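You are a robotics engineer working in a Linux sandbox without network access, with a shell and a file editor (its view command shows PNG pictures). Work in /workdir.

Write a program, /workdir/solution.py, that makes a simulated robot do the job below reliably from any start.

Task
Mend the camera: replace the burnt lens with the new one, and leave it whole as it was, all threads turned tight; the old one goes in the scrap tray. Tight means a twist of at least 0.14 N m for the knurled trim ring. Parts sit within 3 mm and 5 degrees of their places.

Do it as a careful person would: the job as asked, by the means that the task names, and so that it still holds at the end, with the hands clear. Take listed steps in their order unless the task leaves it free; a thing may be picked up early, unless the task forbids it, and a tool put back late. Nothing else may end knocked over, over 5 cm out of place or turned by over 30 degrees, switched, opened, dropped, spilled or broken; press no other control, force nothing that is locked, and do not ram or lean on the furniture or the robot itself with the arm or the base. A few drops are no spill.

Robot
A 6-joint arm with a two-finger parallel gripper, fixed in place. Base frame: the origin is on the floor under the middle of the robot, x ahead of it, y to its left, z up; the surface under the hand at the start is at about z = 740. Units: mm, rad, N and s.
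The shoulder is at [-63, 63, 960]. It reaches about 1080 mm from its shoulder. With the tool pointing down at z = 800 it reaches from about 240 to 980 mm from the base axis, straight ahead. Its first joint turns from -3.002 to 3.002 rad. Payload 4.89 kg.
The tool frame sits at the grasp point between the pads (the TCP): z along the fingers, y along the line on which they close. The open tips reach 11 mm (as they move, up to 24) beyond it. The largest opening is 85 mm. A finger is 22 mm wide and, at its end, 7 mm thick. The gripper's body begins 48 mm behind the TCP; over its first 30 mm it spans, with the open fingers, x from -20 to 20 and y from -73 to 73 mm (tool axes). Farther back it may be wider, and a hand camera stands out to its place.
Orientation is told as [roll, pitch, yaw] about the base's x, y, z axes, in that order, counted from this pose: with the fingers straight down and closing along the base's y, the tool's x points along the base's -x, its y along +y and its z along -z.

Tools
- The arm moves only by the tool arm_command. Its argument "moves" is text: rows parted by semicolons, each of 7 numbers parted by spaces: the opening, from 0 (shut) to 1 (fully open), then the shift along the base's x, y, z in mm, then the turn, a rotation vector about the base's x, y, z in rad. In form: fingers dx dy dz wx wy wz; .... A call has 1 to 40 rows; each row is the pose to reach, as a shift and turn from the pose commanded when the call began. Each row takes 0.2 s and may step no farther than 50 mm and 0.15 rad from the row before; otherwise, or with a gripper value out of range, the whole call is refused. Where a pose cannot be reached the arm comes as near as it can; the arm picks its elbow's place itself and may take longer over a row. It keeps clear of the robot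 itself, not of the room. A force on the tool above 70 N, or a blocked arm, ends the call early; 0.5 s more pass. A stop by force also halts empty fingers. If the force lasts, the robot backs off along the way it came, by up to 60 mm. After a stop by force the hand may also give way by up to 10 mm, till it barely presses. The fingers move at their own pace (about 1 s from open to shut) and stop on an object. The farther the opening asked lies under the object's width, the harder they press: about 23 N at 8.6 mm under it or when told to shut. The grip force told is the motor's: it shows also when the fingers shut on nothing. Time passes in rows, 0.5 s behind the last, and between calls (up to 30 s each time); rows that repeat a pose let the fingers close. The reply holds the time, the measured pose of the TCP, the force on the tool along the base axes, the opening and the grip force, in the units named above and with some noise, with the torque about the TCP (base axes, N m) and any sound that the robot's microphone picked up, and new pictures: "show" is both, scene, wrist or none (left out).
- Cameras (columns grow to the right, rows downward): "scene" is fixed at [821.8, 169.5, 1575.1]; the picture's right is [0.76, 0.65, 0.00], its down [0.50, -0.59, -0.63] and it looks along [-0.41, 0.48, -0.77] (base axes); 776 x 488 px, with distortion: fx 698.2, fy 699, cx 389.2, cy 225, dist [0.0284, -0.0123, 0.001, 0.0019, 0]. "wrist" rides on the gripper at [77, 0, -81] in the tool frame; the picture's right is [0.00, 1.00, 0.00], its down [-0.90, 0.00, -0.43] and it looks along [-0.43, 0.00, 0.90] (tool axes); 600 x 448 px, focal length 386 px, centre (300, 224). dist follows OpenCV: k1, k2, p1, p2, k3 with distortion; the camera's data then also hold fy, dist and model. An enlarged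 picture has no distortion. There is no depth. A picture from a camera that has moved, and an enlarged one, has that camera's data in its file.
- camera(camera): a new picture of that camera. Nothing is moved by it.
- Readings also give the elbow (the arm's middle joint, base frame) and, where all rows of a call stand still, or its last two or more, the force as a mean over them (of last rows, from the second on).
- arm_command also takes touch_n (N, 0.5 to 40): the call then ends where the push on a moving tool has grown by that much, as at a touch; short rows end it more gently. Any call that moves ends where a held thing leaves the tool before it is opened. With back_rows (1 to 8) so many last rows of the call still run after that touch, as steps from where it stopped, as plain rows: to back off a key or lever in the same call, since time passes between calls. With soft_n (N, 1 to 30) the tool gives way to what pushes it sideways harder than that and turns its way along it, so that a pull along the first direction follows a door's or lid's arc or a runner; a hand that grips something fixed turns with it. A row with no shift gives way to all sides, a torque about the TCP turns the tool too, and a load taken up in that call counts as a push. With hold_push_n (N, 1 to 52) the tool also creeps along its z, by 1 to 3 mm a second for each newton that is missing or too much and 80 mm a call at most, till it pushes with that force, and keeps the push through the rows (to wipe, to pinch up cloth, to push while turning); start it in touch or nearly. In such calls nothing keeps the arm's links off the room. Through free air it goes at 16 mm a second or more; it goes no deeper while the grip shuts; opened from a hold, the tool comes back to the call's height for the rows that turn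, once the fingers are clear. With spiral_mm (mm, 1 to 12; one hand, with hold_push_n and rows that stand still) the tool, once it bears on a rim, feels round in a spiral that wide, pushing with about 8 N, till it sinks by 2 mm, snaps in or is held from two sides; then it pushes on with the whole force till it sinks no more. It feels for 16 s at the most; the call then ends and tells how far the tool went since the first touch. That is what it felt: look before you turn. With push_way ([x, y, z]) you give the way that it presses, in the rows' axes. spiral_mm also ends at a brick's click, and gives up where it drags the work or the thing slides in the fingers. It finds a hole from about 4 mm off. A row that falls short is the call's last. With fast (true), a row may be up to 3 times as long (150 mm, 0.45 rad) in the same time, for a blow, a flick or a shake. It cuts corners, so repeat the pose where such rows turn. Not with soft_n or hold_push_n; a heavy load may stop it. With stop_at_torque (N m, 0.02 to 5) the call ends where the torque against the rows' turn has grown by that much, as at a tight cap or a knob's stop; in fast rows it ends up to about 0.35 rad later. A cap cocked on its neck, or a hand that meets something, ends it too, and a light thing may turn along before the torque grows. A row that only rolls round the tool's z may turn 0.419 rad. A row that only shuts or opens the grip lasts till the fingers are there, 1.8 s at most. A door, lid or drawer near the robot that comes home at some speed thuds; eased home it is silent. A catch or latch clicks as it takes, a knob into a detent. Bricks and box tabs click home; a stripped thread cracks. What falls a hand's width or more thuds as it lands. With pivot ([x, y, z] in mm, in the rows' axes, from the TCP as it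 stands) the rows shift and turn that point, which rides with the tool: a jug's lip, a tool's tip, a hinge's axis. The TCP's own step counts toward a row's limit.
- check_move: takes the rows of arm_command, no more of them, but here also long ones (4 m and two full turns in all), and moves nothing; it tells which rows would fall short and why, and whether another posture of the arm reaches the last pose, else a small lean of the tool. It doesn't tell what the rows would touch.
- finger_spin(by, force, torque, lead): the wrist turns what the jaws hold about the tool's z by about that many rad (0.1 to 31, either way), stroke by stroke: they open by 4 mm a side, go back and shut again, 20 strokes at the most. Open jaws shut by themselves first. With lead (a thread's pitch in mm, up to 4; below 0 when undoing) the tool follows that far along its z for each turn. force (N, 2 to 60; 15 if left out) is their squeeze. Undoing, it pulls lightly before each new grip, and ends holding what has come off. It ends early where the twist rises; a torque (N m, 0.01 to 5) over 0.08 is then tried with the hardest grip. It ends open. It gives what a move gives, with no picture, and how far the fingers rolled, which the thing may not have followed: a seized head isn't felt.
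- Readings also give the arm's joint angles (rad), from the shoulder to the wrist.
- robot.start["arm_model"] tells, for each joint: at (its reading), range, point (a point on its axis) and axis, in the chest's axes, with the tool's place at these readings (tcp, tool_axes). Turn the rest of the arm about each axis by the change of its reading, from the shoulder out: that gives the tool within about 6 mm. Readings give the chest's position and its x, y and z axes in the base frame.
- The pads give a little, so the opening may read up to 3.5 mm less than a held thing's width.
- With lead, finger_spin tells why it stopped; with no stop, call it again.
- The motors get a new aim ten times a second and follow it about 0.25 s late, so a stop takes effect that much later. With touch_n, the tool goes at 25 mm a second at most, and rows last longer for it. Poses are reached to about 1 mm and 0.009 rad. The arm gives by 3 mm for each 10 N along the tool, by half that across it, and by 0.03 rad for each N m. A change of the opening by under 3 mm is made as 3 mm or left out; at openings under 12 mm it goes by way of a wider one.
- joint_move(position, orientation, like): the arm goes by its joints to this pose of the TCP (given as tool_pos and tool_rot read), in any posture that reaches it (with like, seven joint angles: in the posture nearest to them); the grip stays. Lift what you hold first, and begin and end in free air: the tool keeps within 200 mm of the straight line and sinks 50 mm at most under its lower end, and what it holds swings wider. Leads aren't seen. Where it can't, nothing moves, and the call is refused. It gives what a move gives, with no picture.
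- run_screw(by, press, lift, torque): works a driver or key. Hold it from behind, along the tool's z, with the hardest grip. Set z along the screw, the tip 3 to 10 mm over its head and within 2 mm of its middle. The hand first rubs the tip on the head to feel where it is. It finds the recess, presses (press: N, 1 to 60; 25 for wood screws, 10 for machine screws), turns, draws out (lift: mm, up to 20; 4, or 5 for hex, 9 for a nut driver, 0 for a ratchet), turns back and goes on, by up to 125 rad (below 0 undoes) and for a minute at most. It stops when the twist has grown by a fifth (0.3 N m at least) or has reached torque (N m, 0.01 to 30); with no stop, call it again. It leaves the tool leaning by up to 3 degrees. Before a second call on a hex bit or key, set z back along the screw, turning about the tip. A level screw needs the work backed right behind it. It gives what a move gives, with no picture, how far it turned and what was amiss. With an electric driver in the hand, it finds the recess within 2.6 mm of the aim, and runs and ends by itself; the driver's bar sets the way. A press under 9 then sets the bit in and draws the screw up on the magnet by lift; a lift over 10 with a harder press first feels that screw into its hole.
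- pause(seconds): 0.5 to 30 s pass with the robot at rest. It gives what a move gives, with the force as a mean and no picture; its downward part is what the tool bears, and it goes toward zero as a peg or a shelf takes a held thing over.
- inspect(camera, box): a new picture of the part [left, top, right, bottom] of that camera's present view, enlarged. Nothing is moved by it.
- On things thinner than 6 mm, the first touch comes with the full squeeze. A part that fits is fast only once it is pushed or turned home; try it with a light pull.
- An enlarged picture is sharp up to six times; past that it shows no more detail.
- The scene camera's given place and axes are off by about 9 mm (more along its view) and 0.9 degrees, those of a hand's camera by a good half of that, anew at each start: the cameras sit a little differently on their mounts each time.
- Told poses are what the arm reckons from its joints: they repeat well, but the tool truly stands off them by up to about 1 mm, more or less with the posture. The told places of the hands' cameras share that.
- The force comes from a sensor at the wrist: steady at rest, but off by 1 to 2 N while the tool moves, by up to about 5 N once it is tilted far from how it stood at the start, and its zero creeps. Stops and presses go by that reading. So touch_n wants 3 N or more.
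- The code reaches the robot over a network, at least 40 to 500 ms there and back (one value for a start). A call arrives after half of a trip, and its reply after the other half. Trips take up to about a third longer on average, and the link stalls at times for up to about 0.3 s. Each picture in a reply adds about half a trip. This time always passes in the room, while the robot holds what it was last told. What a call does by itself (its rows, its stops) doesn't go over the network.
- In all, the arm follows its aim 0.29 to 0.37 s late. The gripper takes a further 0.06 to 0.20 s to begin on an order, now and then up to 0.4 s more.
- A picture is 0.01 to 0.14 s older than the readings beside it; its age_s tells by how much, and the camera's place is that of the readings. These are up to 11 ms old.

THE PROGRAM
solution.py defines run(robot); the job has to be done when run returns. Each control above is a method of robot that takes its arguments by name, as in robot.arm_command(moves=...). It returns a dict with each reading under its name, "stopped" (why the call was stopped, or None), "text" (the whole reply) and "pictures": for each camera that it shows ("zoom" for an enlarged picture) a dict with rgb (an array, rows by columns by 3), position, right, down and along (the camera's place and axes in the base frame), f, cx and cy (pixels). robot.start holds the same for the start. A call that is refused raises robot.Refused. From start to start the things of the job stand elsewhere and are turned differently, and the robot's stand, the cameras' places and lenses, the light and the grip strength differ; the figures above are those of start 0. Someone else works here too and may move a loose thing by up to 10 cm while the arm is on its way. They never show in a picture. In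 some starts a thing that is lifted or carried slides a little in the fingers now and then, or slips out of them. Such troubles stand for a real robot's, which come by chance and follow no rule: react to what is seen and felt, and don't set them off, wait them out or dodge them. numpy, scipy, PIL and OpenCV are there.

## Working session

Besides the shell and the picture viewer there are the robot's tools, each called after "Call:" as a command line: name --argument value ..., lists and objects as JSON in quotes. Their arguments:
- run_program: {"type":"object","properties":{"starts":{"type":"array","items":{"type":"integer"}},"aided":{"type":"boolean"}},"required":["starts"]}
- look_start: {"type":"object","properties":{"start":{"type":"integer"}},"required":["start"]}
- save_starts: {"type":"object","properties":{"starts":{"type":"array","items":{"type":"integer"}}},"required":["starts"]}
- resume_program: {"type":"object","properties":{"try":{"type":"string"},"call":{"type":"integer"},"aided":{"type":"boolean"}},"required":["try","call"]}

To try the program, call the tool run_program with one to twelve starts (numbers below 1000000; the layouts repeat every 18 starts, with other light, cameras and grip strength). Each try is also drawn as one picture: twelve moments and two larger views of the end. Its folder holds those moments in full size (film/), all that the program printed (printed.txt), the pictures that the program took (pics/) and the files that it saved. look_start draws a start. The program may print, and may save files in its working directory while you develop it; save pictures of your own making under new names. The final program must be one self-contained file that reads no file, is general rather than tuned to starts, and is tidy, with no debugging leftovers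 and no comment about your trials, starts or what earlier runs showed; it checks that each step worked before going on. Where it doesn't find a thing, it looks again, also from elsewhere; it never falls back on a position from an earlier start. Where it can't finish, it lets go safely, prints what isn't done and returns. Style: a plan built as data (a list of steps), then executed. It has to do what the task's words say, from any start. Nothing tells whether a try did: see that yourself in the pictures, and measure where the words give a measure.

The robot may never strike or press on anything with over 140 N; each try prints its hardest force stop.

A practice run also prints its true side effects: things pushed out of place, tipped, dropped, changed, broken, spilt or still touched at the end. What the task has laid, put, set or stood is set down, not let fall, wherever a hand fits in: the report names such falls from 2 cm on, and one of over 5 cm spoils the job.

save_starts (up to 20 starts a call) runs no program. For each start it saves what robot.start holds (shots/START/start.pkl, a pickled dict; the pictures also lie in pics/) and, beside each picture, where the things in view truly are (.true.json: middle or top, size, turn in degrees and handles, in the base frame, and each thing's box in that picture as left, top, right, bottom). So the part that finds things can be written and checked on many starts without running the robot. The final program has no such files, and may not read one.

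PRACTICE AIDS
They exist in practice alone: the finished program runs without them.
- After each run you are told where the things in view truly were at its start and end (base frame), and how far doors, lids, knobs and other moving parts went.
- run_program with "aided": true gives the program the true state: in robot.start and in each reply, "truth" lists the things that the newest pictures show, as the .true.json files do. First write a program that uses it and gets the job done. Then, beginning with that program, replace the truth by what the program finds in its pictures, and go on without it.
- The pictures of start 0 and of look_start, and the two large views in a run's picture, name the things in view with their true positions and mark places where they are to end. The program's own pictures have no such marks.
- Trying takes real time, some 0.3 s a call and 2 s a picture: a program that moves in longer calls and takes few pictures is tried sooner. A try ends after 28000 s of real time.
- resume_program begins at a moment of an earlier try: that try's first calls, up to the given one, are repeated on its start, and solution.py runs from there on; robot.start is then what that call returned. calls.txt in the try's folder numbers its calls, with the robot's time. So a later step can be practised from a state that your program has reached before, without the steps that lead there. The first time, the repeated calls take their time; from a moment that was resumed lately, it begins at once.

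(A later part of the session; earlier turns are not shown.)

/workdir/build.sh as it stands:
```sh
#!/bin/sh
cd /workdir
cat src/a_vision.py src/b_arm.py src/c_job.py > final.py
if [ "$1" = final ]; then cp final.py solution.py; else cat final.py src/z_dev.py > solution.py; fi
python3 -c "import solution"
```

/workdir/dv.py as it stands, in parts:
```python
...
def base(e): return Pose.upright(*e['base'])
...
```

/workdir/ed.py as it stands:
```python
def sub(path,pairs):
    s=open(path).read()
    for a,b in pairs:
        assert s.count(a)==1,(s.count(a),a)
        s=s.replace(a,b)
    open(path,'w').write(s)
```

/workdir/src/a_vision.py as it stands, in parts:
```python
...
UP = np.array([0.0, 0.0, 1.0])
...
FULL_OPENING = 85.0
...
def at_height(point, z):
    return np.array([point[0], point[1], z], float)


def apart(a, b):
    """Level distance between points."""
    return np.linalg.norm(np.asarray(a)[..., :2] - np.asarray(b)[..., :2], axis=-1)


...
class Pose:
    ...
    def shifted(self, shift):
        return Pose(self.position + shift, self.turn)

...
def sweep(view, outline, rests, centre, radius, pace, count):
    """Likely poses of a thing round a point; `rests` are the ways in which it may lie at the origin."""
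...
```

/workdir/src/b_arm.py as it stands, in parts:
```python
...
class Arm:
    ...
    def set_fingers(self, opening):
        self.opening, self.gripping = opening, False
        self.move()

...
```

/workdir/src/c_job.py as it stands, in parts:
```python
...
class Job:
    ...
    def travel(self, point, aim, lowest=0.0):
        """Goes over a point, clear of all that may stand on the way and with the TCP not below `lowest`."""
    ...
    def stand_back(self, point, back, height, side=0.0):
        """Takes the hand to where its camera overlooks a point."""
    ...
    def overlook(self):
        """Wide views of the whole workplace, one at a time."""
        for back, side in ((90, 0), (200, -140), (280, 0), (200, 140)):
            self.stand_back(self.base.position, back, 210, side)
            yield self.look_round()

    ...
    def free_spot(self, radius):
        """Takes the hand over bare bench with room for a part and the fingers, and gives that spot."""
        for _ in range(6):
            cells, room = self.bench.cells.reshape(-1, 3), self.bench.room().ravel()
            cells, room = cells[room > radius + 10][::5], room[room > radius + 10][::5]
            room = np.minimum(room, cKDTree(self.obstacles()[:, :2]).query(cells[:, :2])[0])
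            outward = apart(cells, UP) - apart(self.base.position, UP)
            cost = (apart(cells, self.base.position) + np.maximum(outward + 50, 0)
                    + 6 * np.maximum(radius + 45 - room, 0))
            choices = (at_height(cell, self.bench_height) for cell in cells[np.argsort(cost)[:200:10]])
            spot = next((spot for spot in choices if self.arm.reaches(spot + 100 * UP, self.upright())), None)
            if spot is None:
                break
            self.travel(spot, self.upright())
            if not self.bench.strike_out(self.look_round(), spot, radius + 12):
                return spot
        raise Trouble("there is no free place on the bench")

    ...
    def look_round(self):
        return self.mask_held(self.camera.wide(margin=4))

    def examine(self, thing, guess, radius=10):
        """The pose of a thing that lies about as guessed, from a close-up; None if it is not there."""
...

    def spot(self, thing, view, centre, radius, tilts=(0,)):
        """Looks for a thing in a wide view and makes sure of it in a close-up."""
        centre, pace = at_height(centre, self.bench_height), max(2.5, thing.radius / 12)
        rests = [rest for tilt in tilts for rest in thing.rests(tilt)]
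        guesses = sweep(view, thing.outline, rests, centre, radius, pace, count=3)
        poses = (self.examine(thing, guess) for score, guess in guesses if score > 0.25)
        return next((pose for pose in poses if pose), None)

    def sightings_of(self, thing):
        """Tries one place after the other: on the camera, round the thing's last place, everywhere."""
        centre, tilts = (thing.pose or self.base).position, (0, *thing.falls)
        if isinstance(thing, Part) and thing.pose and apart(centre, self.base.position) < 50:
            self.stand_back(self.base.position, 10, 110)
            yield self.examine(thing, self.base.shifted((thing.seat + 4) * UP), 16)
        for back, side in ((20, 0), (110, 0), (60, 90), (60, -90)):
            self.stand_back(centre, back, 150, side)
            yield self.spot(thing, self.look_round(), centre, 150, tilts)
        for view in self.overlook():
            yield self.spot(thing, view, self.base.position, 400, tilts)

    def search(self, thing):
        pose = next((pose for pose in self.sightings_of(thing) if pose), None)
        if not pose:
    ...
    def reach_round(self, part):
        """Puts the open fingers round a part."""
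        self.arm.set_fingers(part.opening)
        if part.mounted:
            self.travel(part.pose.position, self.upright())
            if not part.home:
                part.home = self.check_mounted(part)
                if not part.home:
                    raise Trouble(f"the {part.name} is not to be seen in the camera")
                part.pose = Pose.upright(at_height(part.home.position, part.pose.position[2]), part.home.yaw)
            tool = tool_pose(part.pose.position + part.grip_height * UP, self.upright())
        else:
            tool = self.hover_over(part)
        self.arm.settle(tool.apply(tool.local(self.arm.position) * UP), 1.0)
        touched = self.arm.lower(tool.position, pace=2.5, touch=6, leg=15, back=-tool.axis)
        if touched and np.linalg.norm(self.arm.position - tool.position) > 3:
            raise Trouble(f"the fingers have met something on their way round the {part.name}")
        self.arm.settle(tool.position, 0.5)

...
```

View /workdir/m.png

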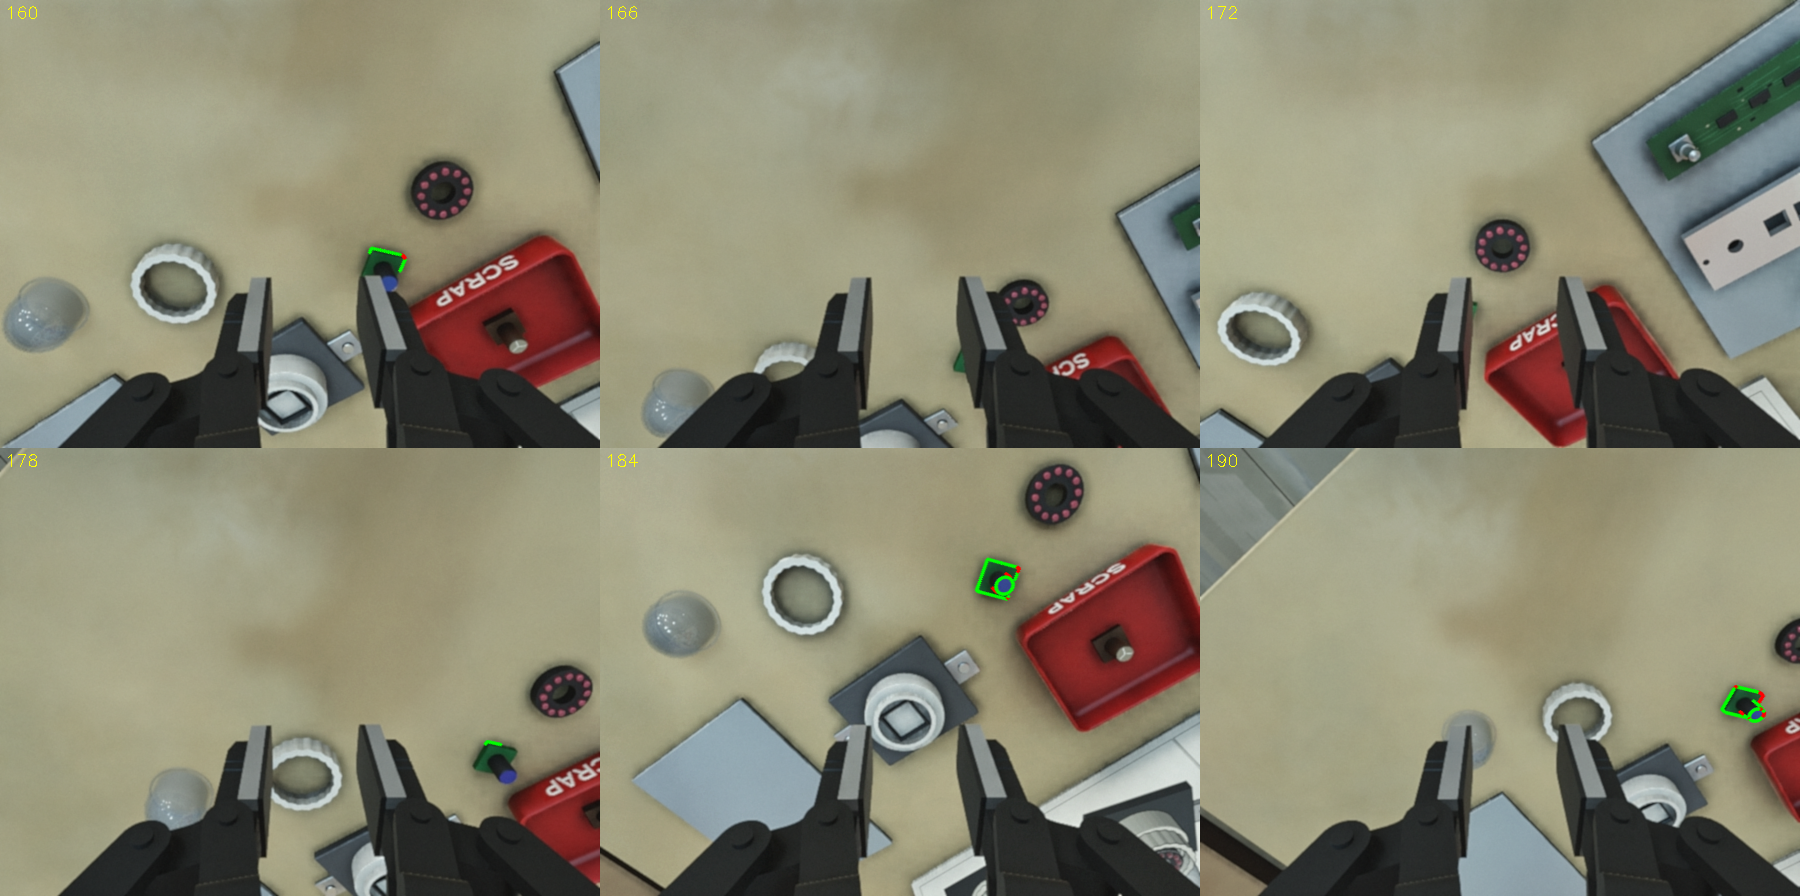

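```bash
cd /workdir && cat > e1.py <<'E'
from ed import sub
sub('src/c_job.py',[
('''    def spot(self, thing, view, centre, radius, tilts=(0,)):
        """Looks for a thing in a wide view and makes sure of it in a close-up."""
        centre, pace = at_height(centre, self.bench_height), max(2.5, thing.radius / 12)
        rests = [rest for tilt in tilts for rest in thing.rests(tilt)]
        guesses = sweep(view, thing.outline, rests, centre, radius, pace, count=3)
''','''    def spot(self, thing, view, centre, radius, tilt=0.0):
        """Looks for a thing in a wide view and makes sure of it in a close-up."""
        centre, pace = at_height(centre, self.bench_height), max(2.5, thing.radius / 12)
        guesses = sweep(view, thing.outline, thing.rests(tilt), centre, radius, pace, count=3)
'''),
('''        centre, tilts = (thing.pose or self.base).position, (0, *thing.falls)
        if isinstance(thing, Part) and thing.pose and apart(centre, self.base.position) < 50:
            self.stand_back(self.base.position, 10, 110)
            yield self.examine(thing, self.base.shifted((thing.seat + 4) * UP), 16)
        for back, side in ((20, 0), (110, 0), (60, 90), (60, -90)):
            self.stand_back(centre, back, 150, side)
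            yield self.spot(thing, self.look_round(), centre, 150, tilts)
        for view in self.overlook():
            yield self.spot(thing, view, self.base.position, 400, tilts)

    def search(self, thing):
''','''        centre = (thing.pose or self.base).position
        if isinstance(thing, Part) and thing.pose and apart(centre, self.base.position) < 50:
            self.stand_back(self.base.position, 10, 110)
            yield self.examine(thing, self.base.shifted((thing.seat + 4) * UP), 16)
        for tilts in ((0,), thing.falls):
            for back, side in ((0, 0), (90, 0), (30, -80)):
                self.stand_back(centre, back, 170, side)
                yield from (self.spot(thing, self.look_round(), centre, 150, tilt) for tilt in tilts)
        for view in self.overlook():
            yield from (self.spot(thing, view, self.base.position, 400, tilt) for tilt in (0, *thing.falls))

    def search(self, thing):
        if not self.held:
            self.arm.set_fingers(FULL_OPENING)
'''),
('''        for _ in range(6):
            if part.pose.tilt > 0.7:''','''        for _ in range(6):
            self.arm.set_fingers(part.opening)
            if part.pose.tilt > 0.7:'''),
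('''        self.arm.set_fingers(part.opening)
        if part.mounted:
            self.travel(''','''        if part.mounted:
            self.arm.set_fingers(part.opening)
            self.travel('''),
])
E
python3 e1.py && ./build.sh
```

```text
(no output)
```

Call:
run_program --starts '[4,5,6,8,9,11,12,13,15,16,17,1]' --aided true

```text
start 4: the program ran to its end; ended at 562 s after 274 calls; force stops 0; side effects: none; picture: runs/021_start4/film.png
truly, at the start (base frame, mm): new lens middle [480.0, 579.0, 752.0], turned -25.0 degrees; lamp ring middle [610.0, 660.0, 776.0], turned 0.0 degrees; clear dome middle [610.0, 660.0, 792.0], turned 0.0 degrees; knurled trim ring middle [610.0, 660.0, 774.0], turned 0.0 degrees; burnt lens middle [610.0, 660.0, 778.0], turned 0.0 degrees; wdc scrap top [440.0, 710.0, 744.0], turned 0.0 degrees; keypad board middle [260.0, 590.0, 764.0], turned 0.0 degrees; switch plate middle [260.0, 670.0, 756.0], turned 0.0 degrees; plate holder middle [260.0, 670.0, 747.0], turned 0.0 degrees; keypad case middle [80.0, 650.0, 750.0], turned 0.0 degrees; volume knob middle [260.0, 745.0, 753.0], turned 0.0 degrees; scrap tray middle [440.0, 710.0, 753.0], turned 0.0 degrees
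truly, at the end (base frame, mm): new lens middle [610.0, 659.0, 778.0], turned 0.0 degrees; lamp ring middle [610.0, 660.0, 776.0], turned 1.0 degrees; clear dome middle [610.0, 660.0, 792.0], turned 0.0 degrees; knurled trim ring middle [610.0, 660.0, 774.0], turned 0.0 degrees; burnt lens middle [440.0, 710.0, 756.0], turned 0.0 degrees; wdc scrap top [440.0, 710.0, 744.0], turned 0.0 degrees; scrap tray middle [440.0, 710.0, 753.0], turned 0.0 degrees; keypad board middle [260.0, 590.0, 764.0], turned 0.0 degrees; switch plate middle [260.0, 670.0, 756.0], turned 0.0 degrees; plate holder middle [260.0, 670.0, 747.0], turned 0.0 degrees; volume knob middle [260.0, 745.0, 753.0], turned 0.0 degrees; camera parts holder middle [795.0, 680.0, 743.0], turned 0.0 degrees; leaflet middle [646.0, 931.0, 873.0], turned -2.0 degrees
l 0.1 q [0.94, 0.94] gap 36.9 <699.9 490.7 754.7 y-14 t0.0>  TRUE [700.0, 491.0] foot 755.0 yaw 1.0 tilt 0
   grip@183 lamp ring [-0.47 -0.20 23.71] pitch 0.2 roll 0.1 q [0.79, 0.79] gap 36.9 <609.8 660.1 799.5 y-15 t0.4>  TRUE [610.0, 660.0] foot 800.0 yaw 0.0 tilt 0
   stop@197 stopped in row 6: touch [609.2, 659.4, 795.4] [1.5, -0.4, 0.2] 36.9
   check_mounted@200 lamp ring <609.2 659.4 771.7 y-14 t0.0> q [0.66, 0.65]  TRUE [609.0, 660.0] foot 772.0 yaw 1.0 tilt 0
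== put the dome back @200 t=385 cpu=29
   examine@205 dome <523.1 494.2 739.5 y-0 t0.0> q [0.71]  TRUE [523.0, 495.0] foot 740.0 yaw 0.0 tilt 0
   grip@211 dome [0.76 -0.10 29.45] pitch -0.3 roll 0.1 q [0.79, 0.77] gap 44.8 <523.3 493.6 753.4 y-0 t0.1>  TRUE [523.0, 494.0] foot 754.0 yaw 0.0 tilt 0
   grip@214 dome [0.60 0.07 29.45] pitch -0.3 roll 0.1 q [0.43, 0.46] gap 44.8 <609.0 659.7 798.6 y0 t0.2>  TRUE [609.0, 660.0] foot 799.0 yaw 0.0 tilt 0
   stop@223 stopped in row 6: touch [609.8, 659.9, 800.6] [1.7, 0.0, 0.7] 44.8
   check_mounted@226 dome <609.6 658.9 771.5 y0 t0.0> q [0.55, 0.57]  TRUE [610.0, 660.0] foot 772.0 yaw 0.0 tilt 0
== put the trim ring back @226 t=427 cpu=30
   examine@230 trim ring <616.7 533.7 739.6 y-140 t0.0> q [0.92]  TRUE [617.0, 534.0] foot 740.0 yaw 0.0 tilt 0
   grip@235 trim ring [-0.15 -0.09 20.31] pitch -0.3 roll 0.2 q [0.88, 0.88] gap 58.9 <616.7 534.2 754.2 y-140 t0.0>  TRUE [617.0, 534.0] foot 755.0 yaw 0.0 tilt 0
   grip@238 trim ring [-0.37 -0.11 20.31] pitch -0.3 roll 0.2 q [0.87, 0.89] gap 58.9 <609.7 659.7 824.8 y-139 t0.2>  TRUE [610.0, 660.0] foot 826.0 yaw 0.0 tilt 0
   stop@250 stopped in row 5: touch [609.8, 659.5, 789.6] [1.0, 0.3, 0.6] 58.9
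   check_mounted@253 trim ring <609.8 659.2 769.4 y-139 t0.2> q [0.75, 0.75]  TRUE [610.0, 660.0] foot 770.0 yaw 0.0 tilt 0
== turn the trim ring tight @253 t=471 cpu=31
   spin {'by': 20, 'force': 20, 'lead': 1.5, 'torque': 0.35} the twist at the wrist rose to the torque asked for [609.9, 659.4, 788.7] [0.01, -0.012, 0.498] 12.636 73.7
   check_mounted@266 trim ring <610.0 659.1 766.8 y-140 t0.1> q [0.78, 0.77]  TRUE [610.0, 660.0] foot 767.0 yaw 0.0 tilt 0
== see that the burnt lens is still in the tray @266 t=553 cpu=32
   examine@271 scrap tray <439.9 709.2 739.5 y-0 t0.1> q [0.73]  TRUE [440.0, 710.0] foot 0 yaw 0.0 tilt None
   examine@272 burnt lens <439.6 709.5 744.0 y0 t0.3> q [0.59, 0.9]  TRUE [440.0, 710.0] foot 744.0 yaw 0.0 tilt 0
== take the hand away @272 t=558 cpu=33
The camera is mended.

start 5: the program ran to its end; ended at 588 s after 273 calls; force stops 0; side effects: none; picture: runs/021_start5/film.png
truly, at the start (base frame, mm): new lens middle [482.0, 611.0, 752.0], turned 90.0 degrees; lamp ring middle [560.0, 710.0, 776.0], turned 0.0 degrees; clear dome middle [560.0, 710.0, 792.0], turned 0.0 degrees; knurled trim ring middle [560.0, 710.0, 774.0], turned 0.0 degrees; burnt lens middle [560.0, 710.0, 778.0], turned 0.0 degrees; wdc scrap top [381.0, 677.0, 744.0], turned 14.0 degrees
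truly, at the end (base frame, mm): new lens middle [560.0, 710.0, 778.0], turned 90.0 degrees; lamp ring middle [560.0, 710.0, 776.0], turned 0.0 degrees; clear dome middle [560.0, 710.0, 792.0], turned -1.0 degrees; knurled trim ring middle [560.0, 710.0, 774.0], turned -2.0 degrees; burnt lens middle [382.0, 677.0, 756.0], turned 0.0 degrees; wdc scrap top [381.0, 677.0, 744.0], turned 14.0 degrees; scrap tray middle [381.0, 677.0, 753.0], turned 14.0 degrees; keypad board middle [210.0, 640.0, 764.0], turned 0.0 degrees; switch plate middle [210.0, 720.0, 756.0], turned 0.0 degrees; plate holder middle [210.0, 720.0, 747.0], turned 0.0 degrees; camera parts holder middle [745.0, 730.0, 743.0], turned 0.0 degrees; volume knob middle [210.0, 795.0, 753.0], turned 0.0 degrees; leaflet middle [631.0, 965.0, 873.0], turned 0.0 degrees
.0 tilt 0
   grip@182 lamp ring [-0.13 -0.35 23.37] pitch -0.1 roll -0.2 q [0.93, 0.93] gap 37.7 <662.7 549.4 753.3 y0 t0.0>  TRUE [663.0, 550.0] foot 755.0 yaw 15.0 tilt 0
   grip@185 lamp ring [-0.72 -0.42 23.37] pitch -0.1 roll -0.2 q [0.83, 0.83] gap 37.7 <561.0 709.5 798.9 y-15 t0.3>  TRUE [561.0, 710.0] foot 800.0 yaw 0.0 tilt 0
   check_mounted@198 lamp ring <560.2 709.3 770.5 y-15 t0.0> q [0.71, 0.71]  TRUE [560.0, 710.0] foot 772.0 yaw 0.0 tilt 0
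== put the dome back @198 t=401 cpu=24
   examine@203 dome <491.0 520.3 738.7 y-0 t0.0> q [0.72]  TRUE [491.0, 521.0] foot 740.0 yaw -1.0 tilt 0
   grip@210 dome [0.27 -0.46 27.91] pitch -0.2 roll 0.1 q [0.68, 0.71] gap 44.7 <490.6 519.8 753.6 y-0 t0.1>  TRUE [491.0, 521.0] foot 755.0 yaw -1.0 tilt 0
   grip@213 dome [0.11 -0.41 27.91] pitch -0.2 roll 0.1 q [0.44, 0.47] gap 44.7 <560.1 709.5 796.6 y-0 t0.1>  TRUE [560.0, 710.0] foot 798.0 yaw -1.0 tilt 0
   stop@218 stopped in row 6: touch [559.8, 709.9, 798.5] [-0.4, 0.2, 0.6] 44.7
   check_mounted@221 dome <560.3 709.9 770.5 y-0 t0.0> q [0.46, 0.41]  TRUE [560.0, 711.0] foot 772.0 yaw -1.0 tilt 0
== put the trim ring back @221 t=441 cpu=25
   examine@225 trim ring <575.0 583.4 738.6 y-158 t0.0> q [0.88]  TRUE [575.0, 584.0] foot 740.0 yaw 0.0 tilt 0
   grip@230 trim ring [-0.03 -0.52 20.48] pitch -0.2 roll 0.1 q [0.87, 0.86] gap 58.3 <575.6 582.9 753.1 y-158 t0.0>  TRUE [576.0, 584.0] foot 755.0 yaw 0.0 tilt 0
   grip@233 trim ring [-0.27 -0.51 20.48] pitch -0.2 roll 0.1 q [0.88, 0.89] gap 58.3 <560.7 709.6 823.3 y-158 t0.0>  TRUE [561.0, 710.0] foot 825.0 yaw 0.0 tilt 0
   stop@246 stopped in row 6: touch [559.3, 708.6, 788.8] [1.6, -0.2, 0.8] 58.3
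   check_mounted@249 trim ring <559.9 708.8 768.3 y-159 t0.2> q [0.83, 0.83]  TRUE [560.0, 710.0] foot 770.0 yaw -2.0 tilt 0
== turn the trim ring tight @249 t=491 cpu=27
   spin {'by': 20, 'force': 20, 'lead': 1.5, 'torque': 0.35} the twist at the wrist rose to the torque asked for [559.9, 709.1, 788.2] [0.008, -0.017, 0.513] 12.898 72.5
   check_mounted@265 trim ring <559.9 708.8 765.2 y-160 t0.1> q [0.8, 0.8]  TRUE [560.0, 710.0] foot 767.0 yaw -2.0 tilt 0
== see that the burnt lens is still in the tray @265 t=577 cpu=27
   examine@270 scrap tray <381.9 675.9 738.6 y14 t0.1> q [0.76]  TRUE [381.0, 677.0] foot 0 yaw 14.0 tilt None
   examine@271 burnt lens <381.7 675.5 742.8 y0 t0.0> q [0.68, 0.91]  TRUE [382.0, 677.0] foot 744.0 yaw 0.0 tilt 0
== take the hand away @271 t=583 cpu=29
The camera is mended.

start 6: the program ran to its end; ended at 665 s after 287 calls; force stops 0; side effects: none; picture: runs/021_start6/film.png
truly, at the start (base frame, mm): new lens middle [487.0, 571.0, 752.0], turned -121.0 degrees; lamp ring middle [560.0, 660.0, 776.0], turned 0.0 degrees; clear dome middle [560.0, 660.0, 792.0], turned 0.0 degrees; knurled trim ring middle [560.0, 660.0, 774.0], turned 0.0 degrees; burnt lens middle [560.0, 660.0, 778.0], turned 0.0 degrees; wdc scrap top [390.0, 710.0, 744.0], turned 0.0 degrees
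truly, at the end (base frame, mm): new lens middle [560.0, 660.0, 778.0], turned 180.0 degrees; lamp ring middle [560.0, 660.0, 776.0], turned 0.0 degrees; clear dome middle [560.0, 661.0, 792.0], turned 0.0 degrees; knurled trim ring middle [560.0, 660.0, 774.0], turned -1.0 degrees; burnt lens middle [391.0, 712.0, 756.0], turned 0.0 degrees; wdc scrap top [390.0, 710.0, 744.0], turned 0.0 degrees; scrap tray middle [390.0, 710.0, 753.0], turned 0.0 degrees; keypad board middle [210.0, 590.0, 764.0], turned 0.0 degrees; switch plate middle [210.0, 670.0, 756.0], turned 0.0 degrees; plate holder middle [210.0, 670.0, 747.0], turned 0.0 degrees; camera parts holder middle [745.0, 680.0, 743.0], turned 0.0 degrees; leaflet middle [671.0, 922.0, 873.0], turned 2.0 degrees
ot 740.0 yaw 0.0 tilt 0
   grip@188 lamp ring [-0.26 0.50 24.63] pitch -0.2 roll -0.2 q [0.9, 0.9] gap 37.3 <502.4 484.2 755.6 y16 t0.0>  TRUE [502.0, 483.0] foot 755.0 yaw 1.0 tilt 0
   grip@191 lamp ring [-0.59 -0.03 24.63] pitch -0.2 roll -0.2 q [0.83, 0.84] gap 37.3 <560.3 660.7 800.4 y16 t0.4>  TRUE [560.0, 660.0] foot 800.0 yaw 0.0 tilt 0
   check_mounted@205 lamp ring <559.2 661.6 772.7 y16 t0.0> q [0.67, 0.67]  TRUE [560.0, 661.0] foot 772.0 yaw 1.0 tilt 0
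== put the dome back @205 t=454 cpu=27
   examine@210 dome <391.6 571.7 740.6 y-14 t0.0> q [0.7]  TRUE [392.0, 571.0] foot 740.0 yaw -15.0 tilt 0
   grip@216 dome [0.67 0.25 28.01] pitch -0.1 roll 0.2 q [0.74, 0.77] gap 44.8 <391.4 571.3 755.0 y-14 t0.0>  TRUE [392.0, 571.0] foot 754.0 yaw -15.0 tilt 0
   grip@219 dome [0.60 0.81 28.01] pitch -0.1 roll 0.2 q [0.53, 0.54] gap 44.8 <559.1 662.6 799.8 y0 t0.1>  TRUE [560.0, 662.0] foot 799.0 yaw 0.0 tilt 0
   stop@230 stopped in row 4: touch [560.1, 661.5, 801.0] [0.2, 0.1, 0.3] 44.8
   check_mounted@233 dome <559.3 660.4 774.6 y0 t2.0> q [0.45, 0.34]  TRUE [560.0, 661.0] foot 772.0 yaw 0.0 tilt 0
== put the trim ring back @233 t=507 cpu=28
   examine@238 trim ring <583.6 535.0 740.8 y-140 t0.0> q [0.92]  TRUE [584.0, 534.0] foot 740.0 yaw -1.0 tilt 0
   grip@243 trim ring [0.38 0.23 21.00] pitch -0.2 roll 0.1 q [0.86, 0.87] gap 58.9 <583.1 534.7 755.4 y-140 t0.0>  TRUE [583.0, 534.0] foot 755.0 yaw -1.0 tilt 0
   grip@246 trim ring [0.24 0.10 21.00] pitch -0.2 roll 0.1 q [0.9, 0.9] gap 58.9 <559.4 661.8 827.4 y-139 t0.3>  TRUE [560.0, 661.0] foot 826.0 yaw 0.0 tilt 0
   stop@260 stopped in row 6: touch [560.0, 660.7, 791.6] [0.3, 0.4, 0.6] 58.9
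   check_mounted@263 trim ring <559.5 660.5 770.6 y-140 t0.2> q [0.89, 0.88]  TRUE [560.0, 660.0] foot 770.0 yaw 0.0 tilt 0
== turn the trim ring tight @263 t=565 cpu=30
   spin {'by': 20, 'force': 20, 'lead': 1.5, 'torque': 0.35} the twist at the wrist rose to the torque asked for [559.6, 660.6, 788.7] [0.005, -0.004, 0.569] 12.689 73.7
   check_mounted@279 trim ring <559.6 660.7 767.4 y-140 t0.1> q [0.86, 0.86]  TRUE [560.0, 660.0] foot 767.0 yaw -1.0 tilt 0
== see that the burnt lens is still in the tray @279 t=653 cpu=30
   examine@284 scrap tray <389.8 711.4 740.2 y-0 t0.0> q [0.73]  TRUE [390.0, 710.0] foot 0 yaw 0.0 tilt None
   examine@285 burnt lens <390.2 712.7 744.9 y0 t0.1> q [0.62, 0.91]  TRUE [391.0, 712.0] foot 744.0 yaw 0.0 tilt 0
== take the hand away @285 t=659 cpu=31
The camera is mended.

start 8: the program ran to its end; ended at 659 s after 287 calls; force stops 0; side effects: none; picture: runs/021_start8/film.png
truly, at the start (base frame, mm): new lens middle [492.0, 746.0, 752.0], turned -95.0 degrees; lamp ring middle [610.0, 660.0, 776.0], turned 0.0 degrees; clear dome middle [610.0, 660.0, 792.0], turned 0.0 degrees; knurled trim ring middle [610.0, 660.0, 774.0], turned 0.0 degrees; burnt lens middle [610.0, 660.0, 778.0], turned 0.0 degrees; wdc scrap top [463.0, 513.0, 744.0], turned 170.0 degrees; scrap tray middle [463.0, 513.0, 753.0], turned 170.0 degrees
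truly, at the end (base frame, mm): new lens middle [610.0, 660.0, 778.0], turned -89.0 degrees; lamp ring middle [610.0, 659.0, 776.0], turned 3.0 degrees; clear dome middle [610.0, 660.0, 792.0], turned -4.0 degrees; knurled trim ring middle [610.0, 660.0, 774.0], turned -1.0 degrees; burnt lens middle [463.0, 513.0, 756.0], turned 0.0 degrees; wdc scrap top [463.0, 513.0, 744.0], turned 170.0 degrees; scrap tray middle [463.0, 513.0, 753.0], turned 170.0 degrees; keypad board middle [260.0, 590.0, 764.0], turned 0.0 degrees; switch plate middle [260.0, 670.0, 756.0], turned 0.0 degrees; plate holder middle [260.0, 670.0, 747.0], turned 0.0 degrees; volume knob middle [260.0, 745.0, 753.0], turned 0.0 degrees; camera parts holder middle [795.0, 680.0, 743.0], turned 0.0 degrees; leaflet middle [600.0, 933.0, 873.0], turned 1.0 degrees
oll -0.0 q [0.8, 0.8] gap 37.0 <609.9 660.8 799.5 y-15 t0.0>  TRUE [609.0, 660.0] foot 800.0 yaw 0.0 tilt 0
   check_mounted@202 lamp ring <610.6 660.3 772.2 y-15 t0.0> q [0.72, 0.71]  TRUE [610.0, 659.0] foot 772.0 yaw 0.0 tilt 0
== put the dome back @202 t=446 cpu=24
   examine@207 dome <457.0 660.7 740.1 y-15 t0.0> q [0.66]  TRUE [456.0, 660.0] foot 740.0 yaw -16.0 tilt 0
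   grip@213 dome [0.86 0.19 28.15] pitch 0.2 roll -0.0 q [0.79, 0.8] gap 45.2 <456.6 660.1 754.6 y-15 t0.1>  TRUE [456.0, 660.0] foot 754.0 yaw -16.0 tilt 0
   grip@216 dome [0.67 0.22 28.15] pitch 0.2 roll -0.0 q [0.49, 0.47] gap 45.2 <610.5 660.8 798.7 y0 t0.1>  TRUE [610.0, 660.0] foot 798.0 yaw -4.0 tilt 0
   stop@224 stopped in row 5: touch [612.0, 660.2, 807.1] [1.1, 0.5, 0.1] 45.2
   grip@226 dome [0.58 -0.08 28.15] pitch 0.2 roll -0.0 q [0.52, 0.5] gap 45.2 <610.6 660.7 783.1 y0 t0.1>  TRUE [610.0, 660.0] foot 783.0 yaw -4.0 tilt 0
   stop@232 stopped in row 6: touch [610.3, 660.7, 800.2] [0.6, 0.4, 1.0] 45.2
   check_mounted@235 dome <610.0 660.3 772.1 y0 t0.0> q [0.55, 0.57]  TRUE [610.0, 660.0] foot 772.0 yaw -4.0 tilt 0
== put the trim ring back @235 t=507 cpu=26
   examine@239 trim ring <631.7 534.9 740.1 y-157 t0.0> q [0.9]  TRUE [631.0, 534.0] foot 740.0 yaw 1.0 tilt 0
   grip@247 trim ring [-0.72 0.24 20.72] pitch -0.0 roll 0.1 q [0.86, 0.86] gap 58.7 <631.5 535.3 754.7 y-157 t0.1>  TRUE [631.0, 534.0] foot 754.0 yaw 1.0 tilt 0
   grip@250 trim ring [-0.52 0.10 20.72] pitch -0.0 roll 0.1 q [0.9, 0.9] gap 58.7 <610.3 659.9 824.7 y-157 t0.1>  TRUE [610.0, 659.0] foot 825.0 yaw 0.0 tilt 0
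   stop@263 stopped in row 5: touch [610.2, 660.5, 790.5] [1.6, -1.0, 0.0] 58.7
   check_mounted@266 trim ring <610.2 660.5 769.9 y-157 t0.1> q [0.83, 0.83]  TRUE [610.0, 660.0] foot 770.0 yaw 0.0 tilt 0
== turn the trim ring tight @266 t=565 cpu=27
   spin {'by': 20, 'force': 20, 'lead': 1.5, 'torque': 0.35} the twist at the wrist rose to the torque asked for [609.9, 660.3, 787.8] [0.005, 0.006, 0.557] 12.706 73.3
   check_mounted@279 trim ring <610.2 660.5 767.1 y-158 t0.2> q [0.78, 0.79]  TRUE [610.0, 660.0] foot 767.0 yaw -1.0 tilt 0
== see that the burnt lens is still in the tray @279 t=647 cpu=28
   examine@284 scrap tray <463.6 513.9 740.5 y170 t0.0> q [0.87]  TRUE [463.0, 513.0] foot 0 yaw 170.0 tilt None
   examine@285 burnt lens <463.3 513.7 744.7 y0 t0.2> q [0.64, 0.91]  TRUE [463.0, 513.0] foot 744.0 yaw 0.0 tilt 0
== take the hand away @285 t=654 cpu=29
The camera is mended.

start 9: the program ran to its end; ended at 554 s after 280 calls; force stops 0; side effects: none; picture: runs/021_start9/film.png
truly, at the start (base frame, mm): new lens middle [597.0, 494.0, 752.0], turned 146.0 degrees; lamp ring middle [610.0, 660.0, 776.0], turned 0.0 degrees; clear dome middle [610.0, 660.0, 792.0], turned 0.0 degrees; knurled trim ring middle [610.0, 660.0, 774.0], turned 0.0 degrees; burnt lens middle [610.0, 660.0, 778.0], turned 0.0 degrees; wdc scrap top [435.0, 580.0, 744.0], turned 71.0 degrees
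truly, at the end (base frame, mm): new lens middle [610.0, 660.0, 778.0], turned 90.0 degrees; lamp ring middle [610.0, 660.0, 776.0], turned 0.0 degrees; clear dome middle [611.0, 660.0, 792.0], turned -1.0 degrees; knurled trim ring middle [610.0, 660.0, 774.0], turned -1.0 degrees; burnt lens middle [435.0, 580.0, 756.0], turned 0.0 degrees; wdc scrap top [435.0, 580.0, 744.0], turned 71.0 degrees; scrap tray middle [435.0, 580.0, 753.0], turned 71.0 degrees; keypad board middle [260.0, 590.0, 764.0], turned 0.0 degrees; switch plate middle [260.0, 670.0, 756.0], turned 0.0 degrees; plate holder middle [260.0, 670.0, 747.0], turned 0.0 degrees; volume knob middle [260.0, 745.0, 753.0], turned 0.0 degrees; camera parts holder middle [795.0, 680.0, 743.0], turned 0.0 degrees; leaflet middle [717.0, 926.0, 873.0], turned 0.0 degrees
0
   examine@184 lamp ring <627.2 559.2 739.8 y15 t0.0> q [0.9]  TRUE [628.0, 558.0] foot 740.0 yaw 0.0 tilt 0
   grip@190 lamp ring [0.72 0.25 23.95] pitch 0.0 roll 0.1 q [0.91, 0.92] gap 36.8 <627.0 559.2 755.0 y15 t0.0>  TRUE [628.0, 558.0] foot 755.0 yaw 0.0 tilt 0
   grip@193 lamp ring [0.36 0.21 23.95] pitch 0.0 roll 0.1 q [0.81, 0.81] gap 36.8 <609.1 660.7 800.3 y15 t0.0>  TRUE [610.0, 660.0] foot 801.0 yaw 0.0 tilt 0
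   check_mounted@206 lamp ring <609.6 661.0 771.9 y15 t0.0> q [0.69, 0.69]  TRUE [610.0, 660.0] foot 772.0 yaw 0.0 tilt 0
== put the dome back @206 t=381 cpu=31
   examine@211 dome <693.9 495.9 739.7 y0 t0.0> q [0.76]  TRUE [695.0, 495.0] foot 740.0 yaw -1.0 tilt 0
   grip@221 dome [-0.95 0.28 28.33] pitch 0.0 roll 0.1 q [0.79, 0.79] gap 44.8 <693.9 496.5 754.3 y0 t0.0>  TRUE [694.0, 495.0] foot 755.0 yaw -1.0 tilt 0
   grip@224 dome [-0.57 0.48 28.33] pitch 0.0 roll 0.1 q [0.48, 0.5] gap 44.8 <609.5 661.0 798.9 y0 t0.0>  TRUE [610.0, 660.0] foot 799.0 yaw -1.0 tilt 0
   check_mounted@232 dome <609.7 661.0 771.8 y0 t0.0> q [0.32, 0.4]  TRUE [611.0, 660.0] foot 772.0 yaw -1.0 tilt 0
== put the trim ring back @232 t=421 cpu=32
   examine@237 trim ring <466.4 732.9 739.8 y-139 t0.0> q [0.95]  TRUE [467.0, 732.0] foot 740.0 yaw 0.0 tilt 0
   grip@242 trim ring [0.34 0.49 20.48] pitch -0.0 roll 0.2 q [0.87, 0.88] gap 58.9 <465.9 733.2 754.1 y-140 t0.0>  TRUE [467.0, 732.0] foot 755.0 yaw 0.0 tilt 0
   grip@245 trim ring [0.20 0.82 20.48] pitch -0.0 roll 0.2 q [0.89, 0.89] gap 58.9 <609.2 660.6 824.4 y-140 t0.1>  TRUE [610.0, 660.0] foot 824.0 yaw 0.0 tilt 0
   stop@257 stopped in row 6: touch [609.8, 660.6, 790.0] [-0.9, 0.4, 0.2] 58.9
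   check_mounted@260 trim ring <609.0 660.6 769.6 y-140 t0.1> q [0.83, 0.81]  TRUE [610.0, 660.0] foot 770.0 yaw 0.0 tilt 0
== turn the trim ring tight @260 t=466 cpu=34
   spin {'by': 20, 'force': 20, 'lead': 1.5, 'torque': 0.35} the twist at the wrist rose to the torque asked for [609.8, 660.6, 788.6] [0.007, -0.002, 0.508] 12.654 73.6
   check_mounted@272 trim ring <608.9 660.8 766.6 y-141 t0.1> q [0.82, 0.82]  TRUE [610.0, 660.0] foot 767.0 yaw -1.0 tilt 0
== see that the burnt lens is still in the tray @272 t=546 cpu=34
   examine@277 scrap tray <434.0 580.9 740.4 y71 t0.1> q [0.89]  TRUE [435.0, 580.0] foot 0 yaw 71.0 tilt None
   examine@278 burnt lens <433.7 580.5 744.2 y0 t0.3> q [0.63, 0.91]  TRUE [435.0, 580.0] foot 744.0 yaw 0.0 tilt 0
== take the hand away @278 t=550 cpu=35
The camera is mended.

start 11: the program ran to its end; ended at 576 s after 276 calls; force stops 0; side effects: none; picture: runs/021_start11/film.png
truly, at the start (base frame, mm): new lens middle [404.0, 533.0, 752.0], turned -22.0 degrees; lamp ring middle [560.0, 660.0, 776.0], turned 0.0 degrees; clear dome middle [560.0, 660.0, 792.0], turned 0.0 degrees; knurled trim ring middle [560.0, 660.0, 774.0], turned 0.0 degrees; burnt lens middle [560.0, 660.0, 778.0], turned 0.0 degrees; wdc scrap top [390.0, 710.0, 744.0], turned 0.0 degrees; keypad board middle [210.0, 590.0, 764.0], turned 0.0 degrees
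truly, at the end (base frame, mm): new lens middle [560.0, 660.0, 778.0], turned 0.0 degrees; lamp ring middle [560.0, 660.0, 776.0], turned 0.0 degrees; clear dome middle [560.0, 659.0, 792.0], turned -2.0 degrees; knurled trim ring middle [560.0, 660.0, 774.0], turned -1.0 degrees; burnt lens middle [390.0, 710.0, 756.0], turned 0.0 degrees; wdc scrap top [390.0, 710.0, 744.0], turned 0.0 degrees; scrap tray middle [390.0, 710.0, 753.0], turned 0.0 degrees; plate holder middle [210.0, 670.0, 747.0], turned 0.0 degrees; camera parts holder middle [745.0, 680.0, 743.0], turned 0.0 degrees; leaflet middle [654.0, 917.0, 873.0], turned 0.0 degrees
ot 740.0 yaw 1.0 tilt 0
   grip@190 lamp ring [0.18 0.37 23.48] pitch 0.1 roll -0.0 q [0.94, 0.94] gap 37.3 <463.3 580.4 755.3 y-14 t0.0>  TRUE [463.0, 580.0] foot 755.0 yaw 1.0 tilt 0
   grip@193 lamp ring [0.12 0.45 23.48] pitch 0.1 roll -0.0 q [0.85, 0.85] gap 37.3 <559.6 660.5 800.8 y-15 t0.2>  TRUE [560.0, 660.0] foot 801.0 yaw 0.0 tilt 0
   check_mounted@202 lamp ring <559.5 659.8 772.2 y-15 t0.0> q [0.69, 0.69]  TRUE [560.0, 659.0] foot 772.0 yaw 0.0 tilt 0
== put the dome back @202 t=397 cpu=33
   examine@207 dome <482.3 489.4 740.0 y-0 t0.0> q [0.66]  TRUE [483.0, 489.0] foot 740.0 yaw -1.0 tilt 0
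   grip@213 dome [0.25 0.52 28.16] pitch 0.0 roll 0.2 q [0.75, 0.79] gap 45.2 <481.3 489.8 754.9 y-0 t0.0>  TRUE [482.0, 490.0] foot 755.0 yaw -1.0 tilt 0
   grip@216 dome [0.31 0.58 28.16] pitch 0.0 roll 0.2 q [0.47, 0.51] gap 44.9 <558.9 659.7 799.1 y-0 t0.1>  TRUE [559.0, 660.0] foot 799.0 yaw -4.0 tilt 0
   stop@225 stopped in row 7: touch [560.4, 659.2, 800.5] [-0.3, -0.1, 1.0] 44.9
   check_mounted@228 dome <559.8 659.6 772.2 y-0 t0.0> q [0.57, 0.57]  TRUE [560.0, 659.0] foot 772.0 yaw -4.0 tilt 0
== put the trim ring back @228 t=441 cpu=34
   examine@233 trim ring <572.9 534.8 740.1 y-157 t0.0> q [0.93]  TRUE [573.0, 535.0] foot 740.0 yaw 0.0 tilt 0
   grip@238 trim ring [0.33 0.36 20.87] pitch -0.0 roll 0.2 q [0.89, 0.91] gap 58.7 <572.5 534.7 754.6 y-157 t0.1>  TRUE [573.0, 535.0] foot 754.0 yaw 0.0 tilt 0
   grip@241 trim ring [0.13 0.11 20.87] pitch -0.0 roll 0.2 q [0.89, 0.89] gap 58.7 <559.8 660.9 824.7 y-158 t0.2>  TRUE [560.0, 661.0] foot 825.0 yaw 0.0 tilt 0
   stop@253 stopped in row 6: touch [560.2, 660.6, 805.0] [-1.0, -0.2, 0.5] 58.7
   check_mounted@256 trim ring <559.9 660.2 769.9 y-158 t0.1> q [0.82, 0.82]  TRUE [560.0, 660.0] foot 770.0 yaw 0.0 tilt 0
== turn the trim ring tight @256 t=486 cpu=36
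   spin {'by': 20, 'force': 20, 'lead': 1.5, 'torque': 0.35} the twist at the wrist rose to the torque asked for [560.1, 659.7, 788.4] [0.002, 0.01, 0.564] 12.671 73.6
   check_mounted@268 trim ring <559.7 660.1 766.9 y-159 t0.1> q [0.79, 0.8]  TRUE [560.0, 660.0] foot 767.0 yaw -1.0 tilt 0
== see that the burnt lens is still in the tray @268 t=566 cpu=36
   examine@273 scrap tray <390.2 711.0 739.6 y-0 t0.0> q [0.76]  TRUE [390.0, 710.0] foot 0 yaw 0.0 tilt None
   examine@274 burnt lens <389.4 710.0 744.4 y0 t0.2> q [0.61, 0.91]  TRUE [390.0, 710.0] foot 744.0 yaw 0.0 tilt 0
== take the hand away @274 t=571 cpu=38
The camera is mended.

start 12: the program ran to its end; ended at 609 s after 268 calls; force stops 0; side effects: none; picture: runs/021_start12/film.png
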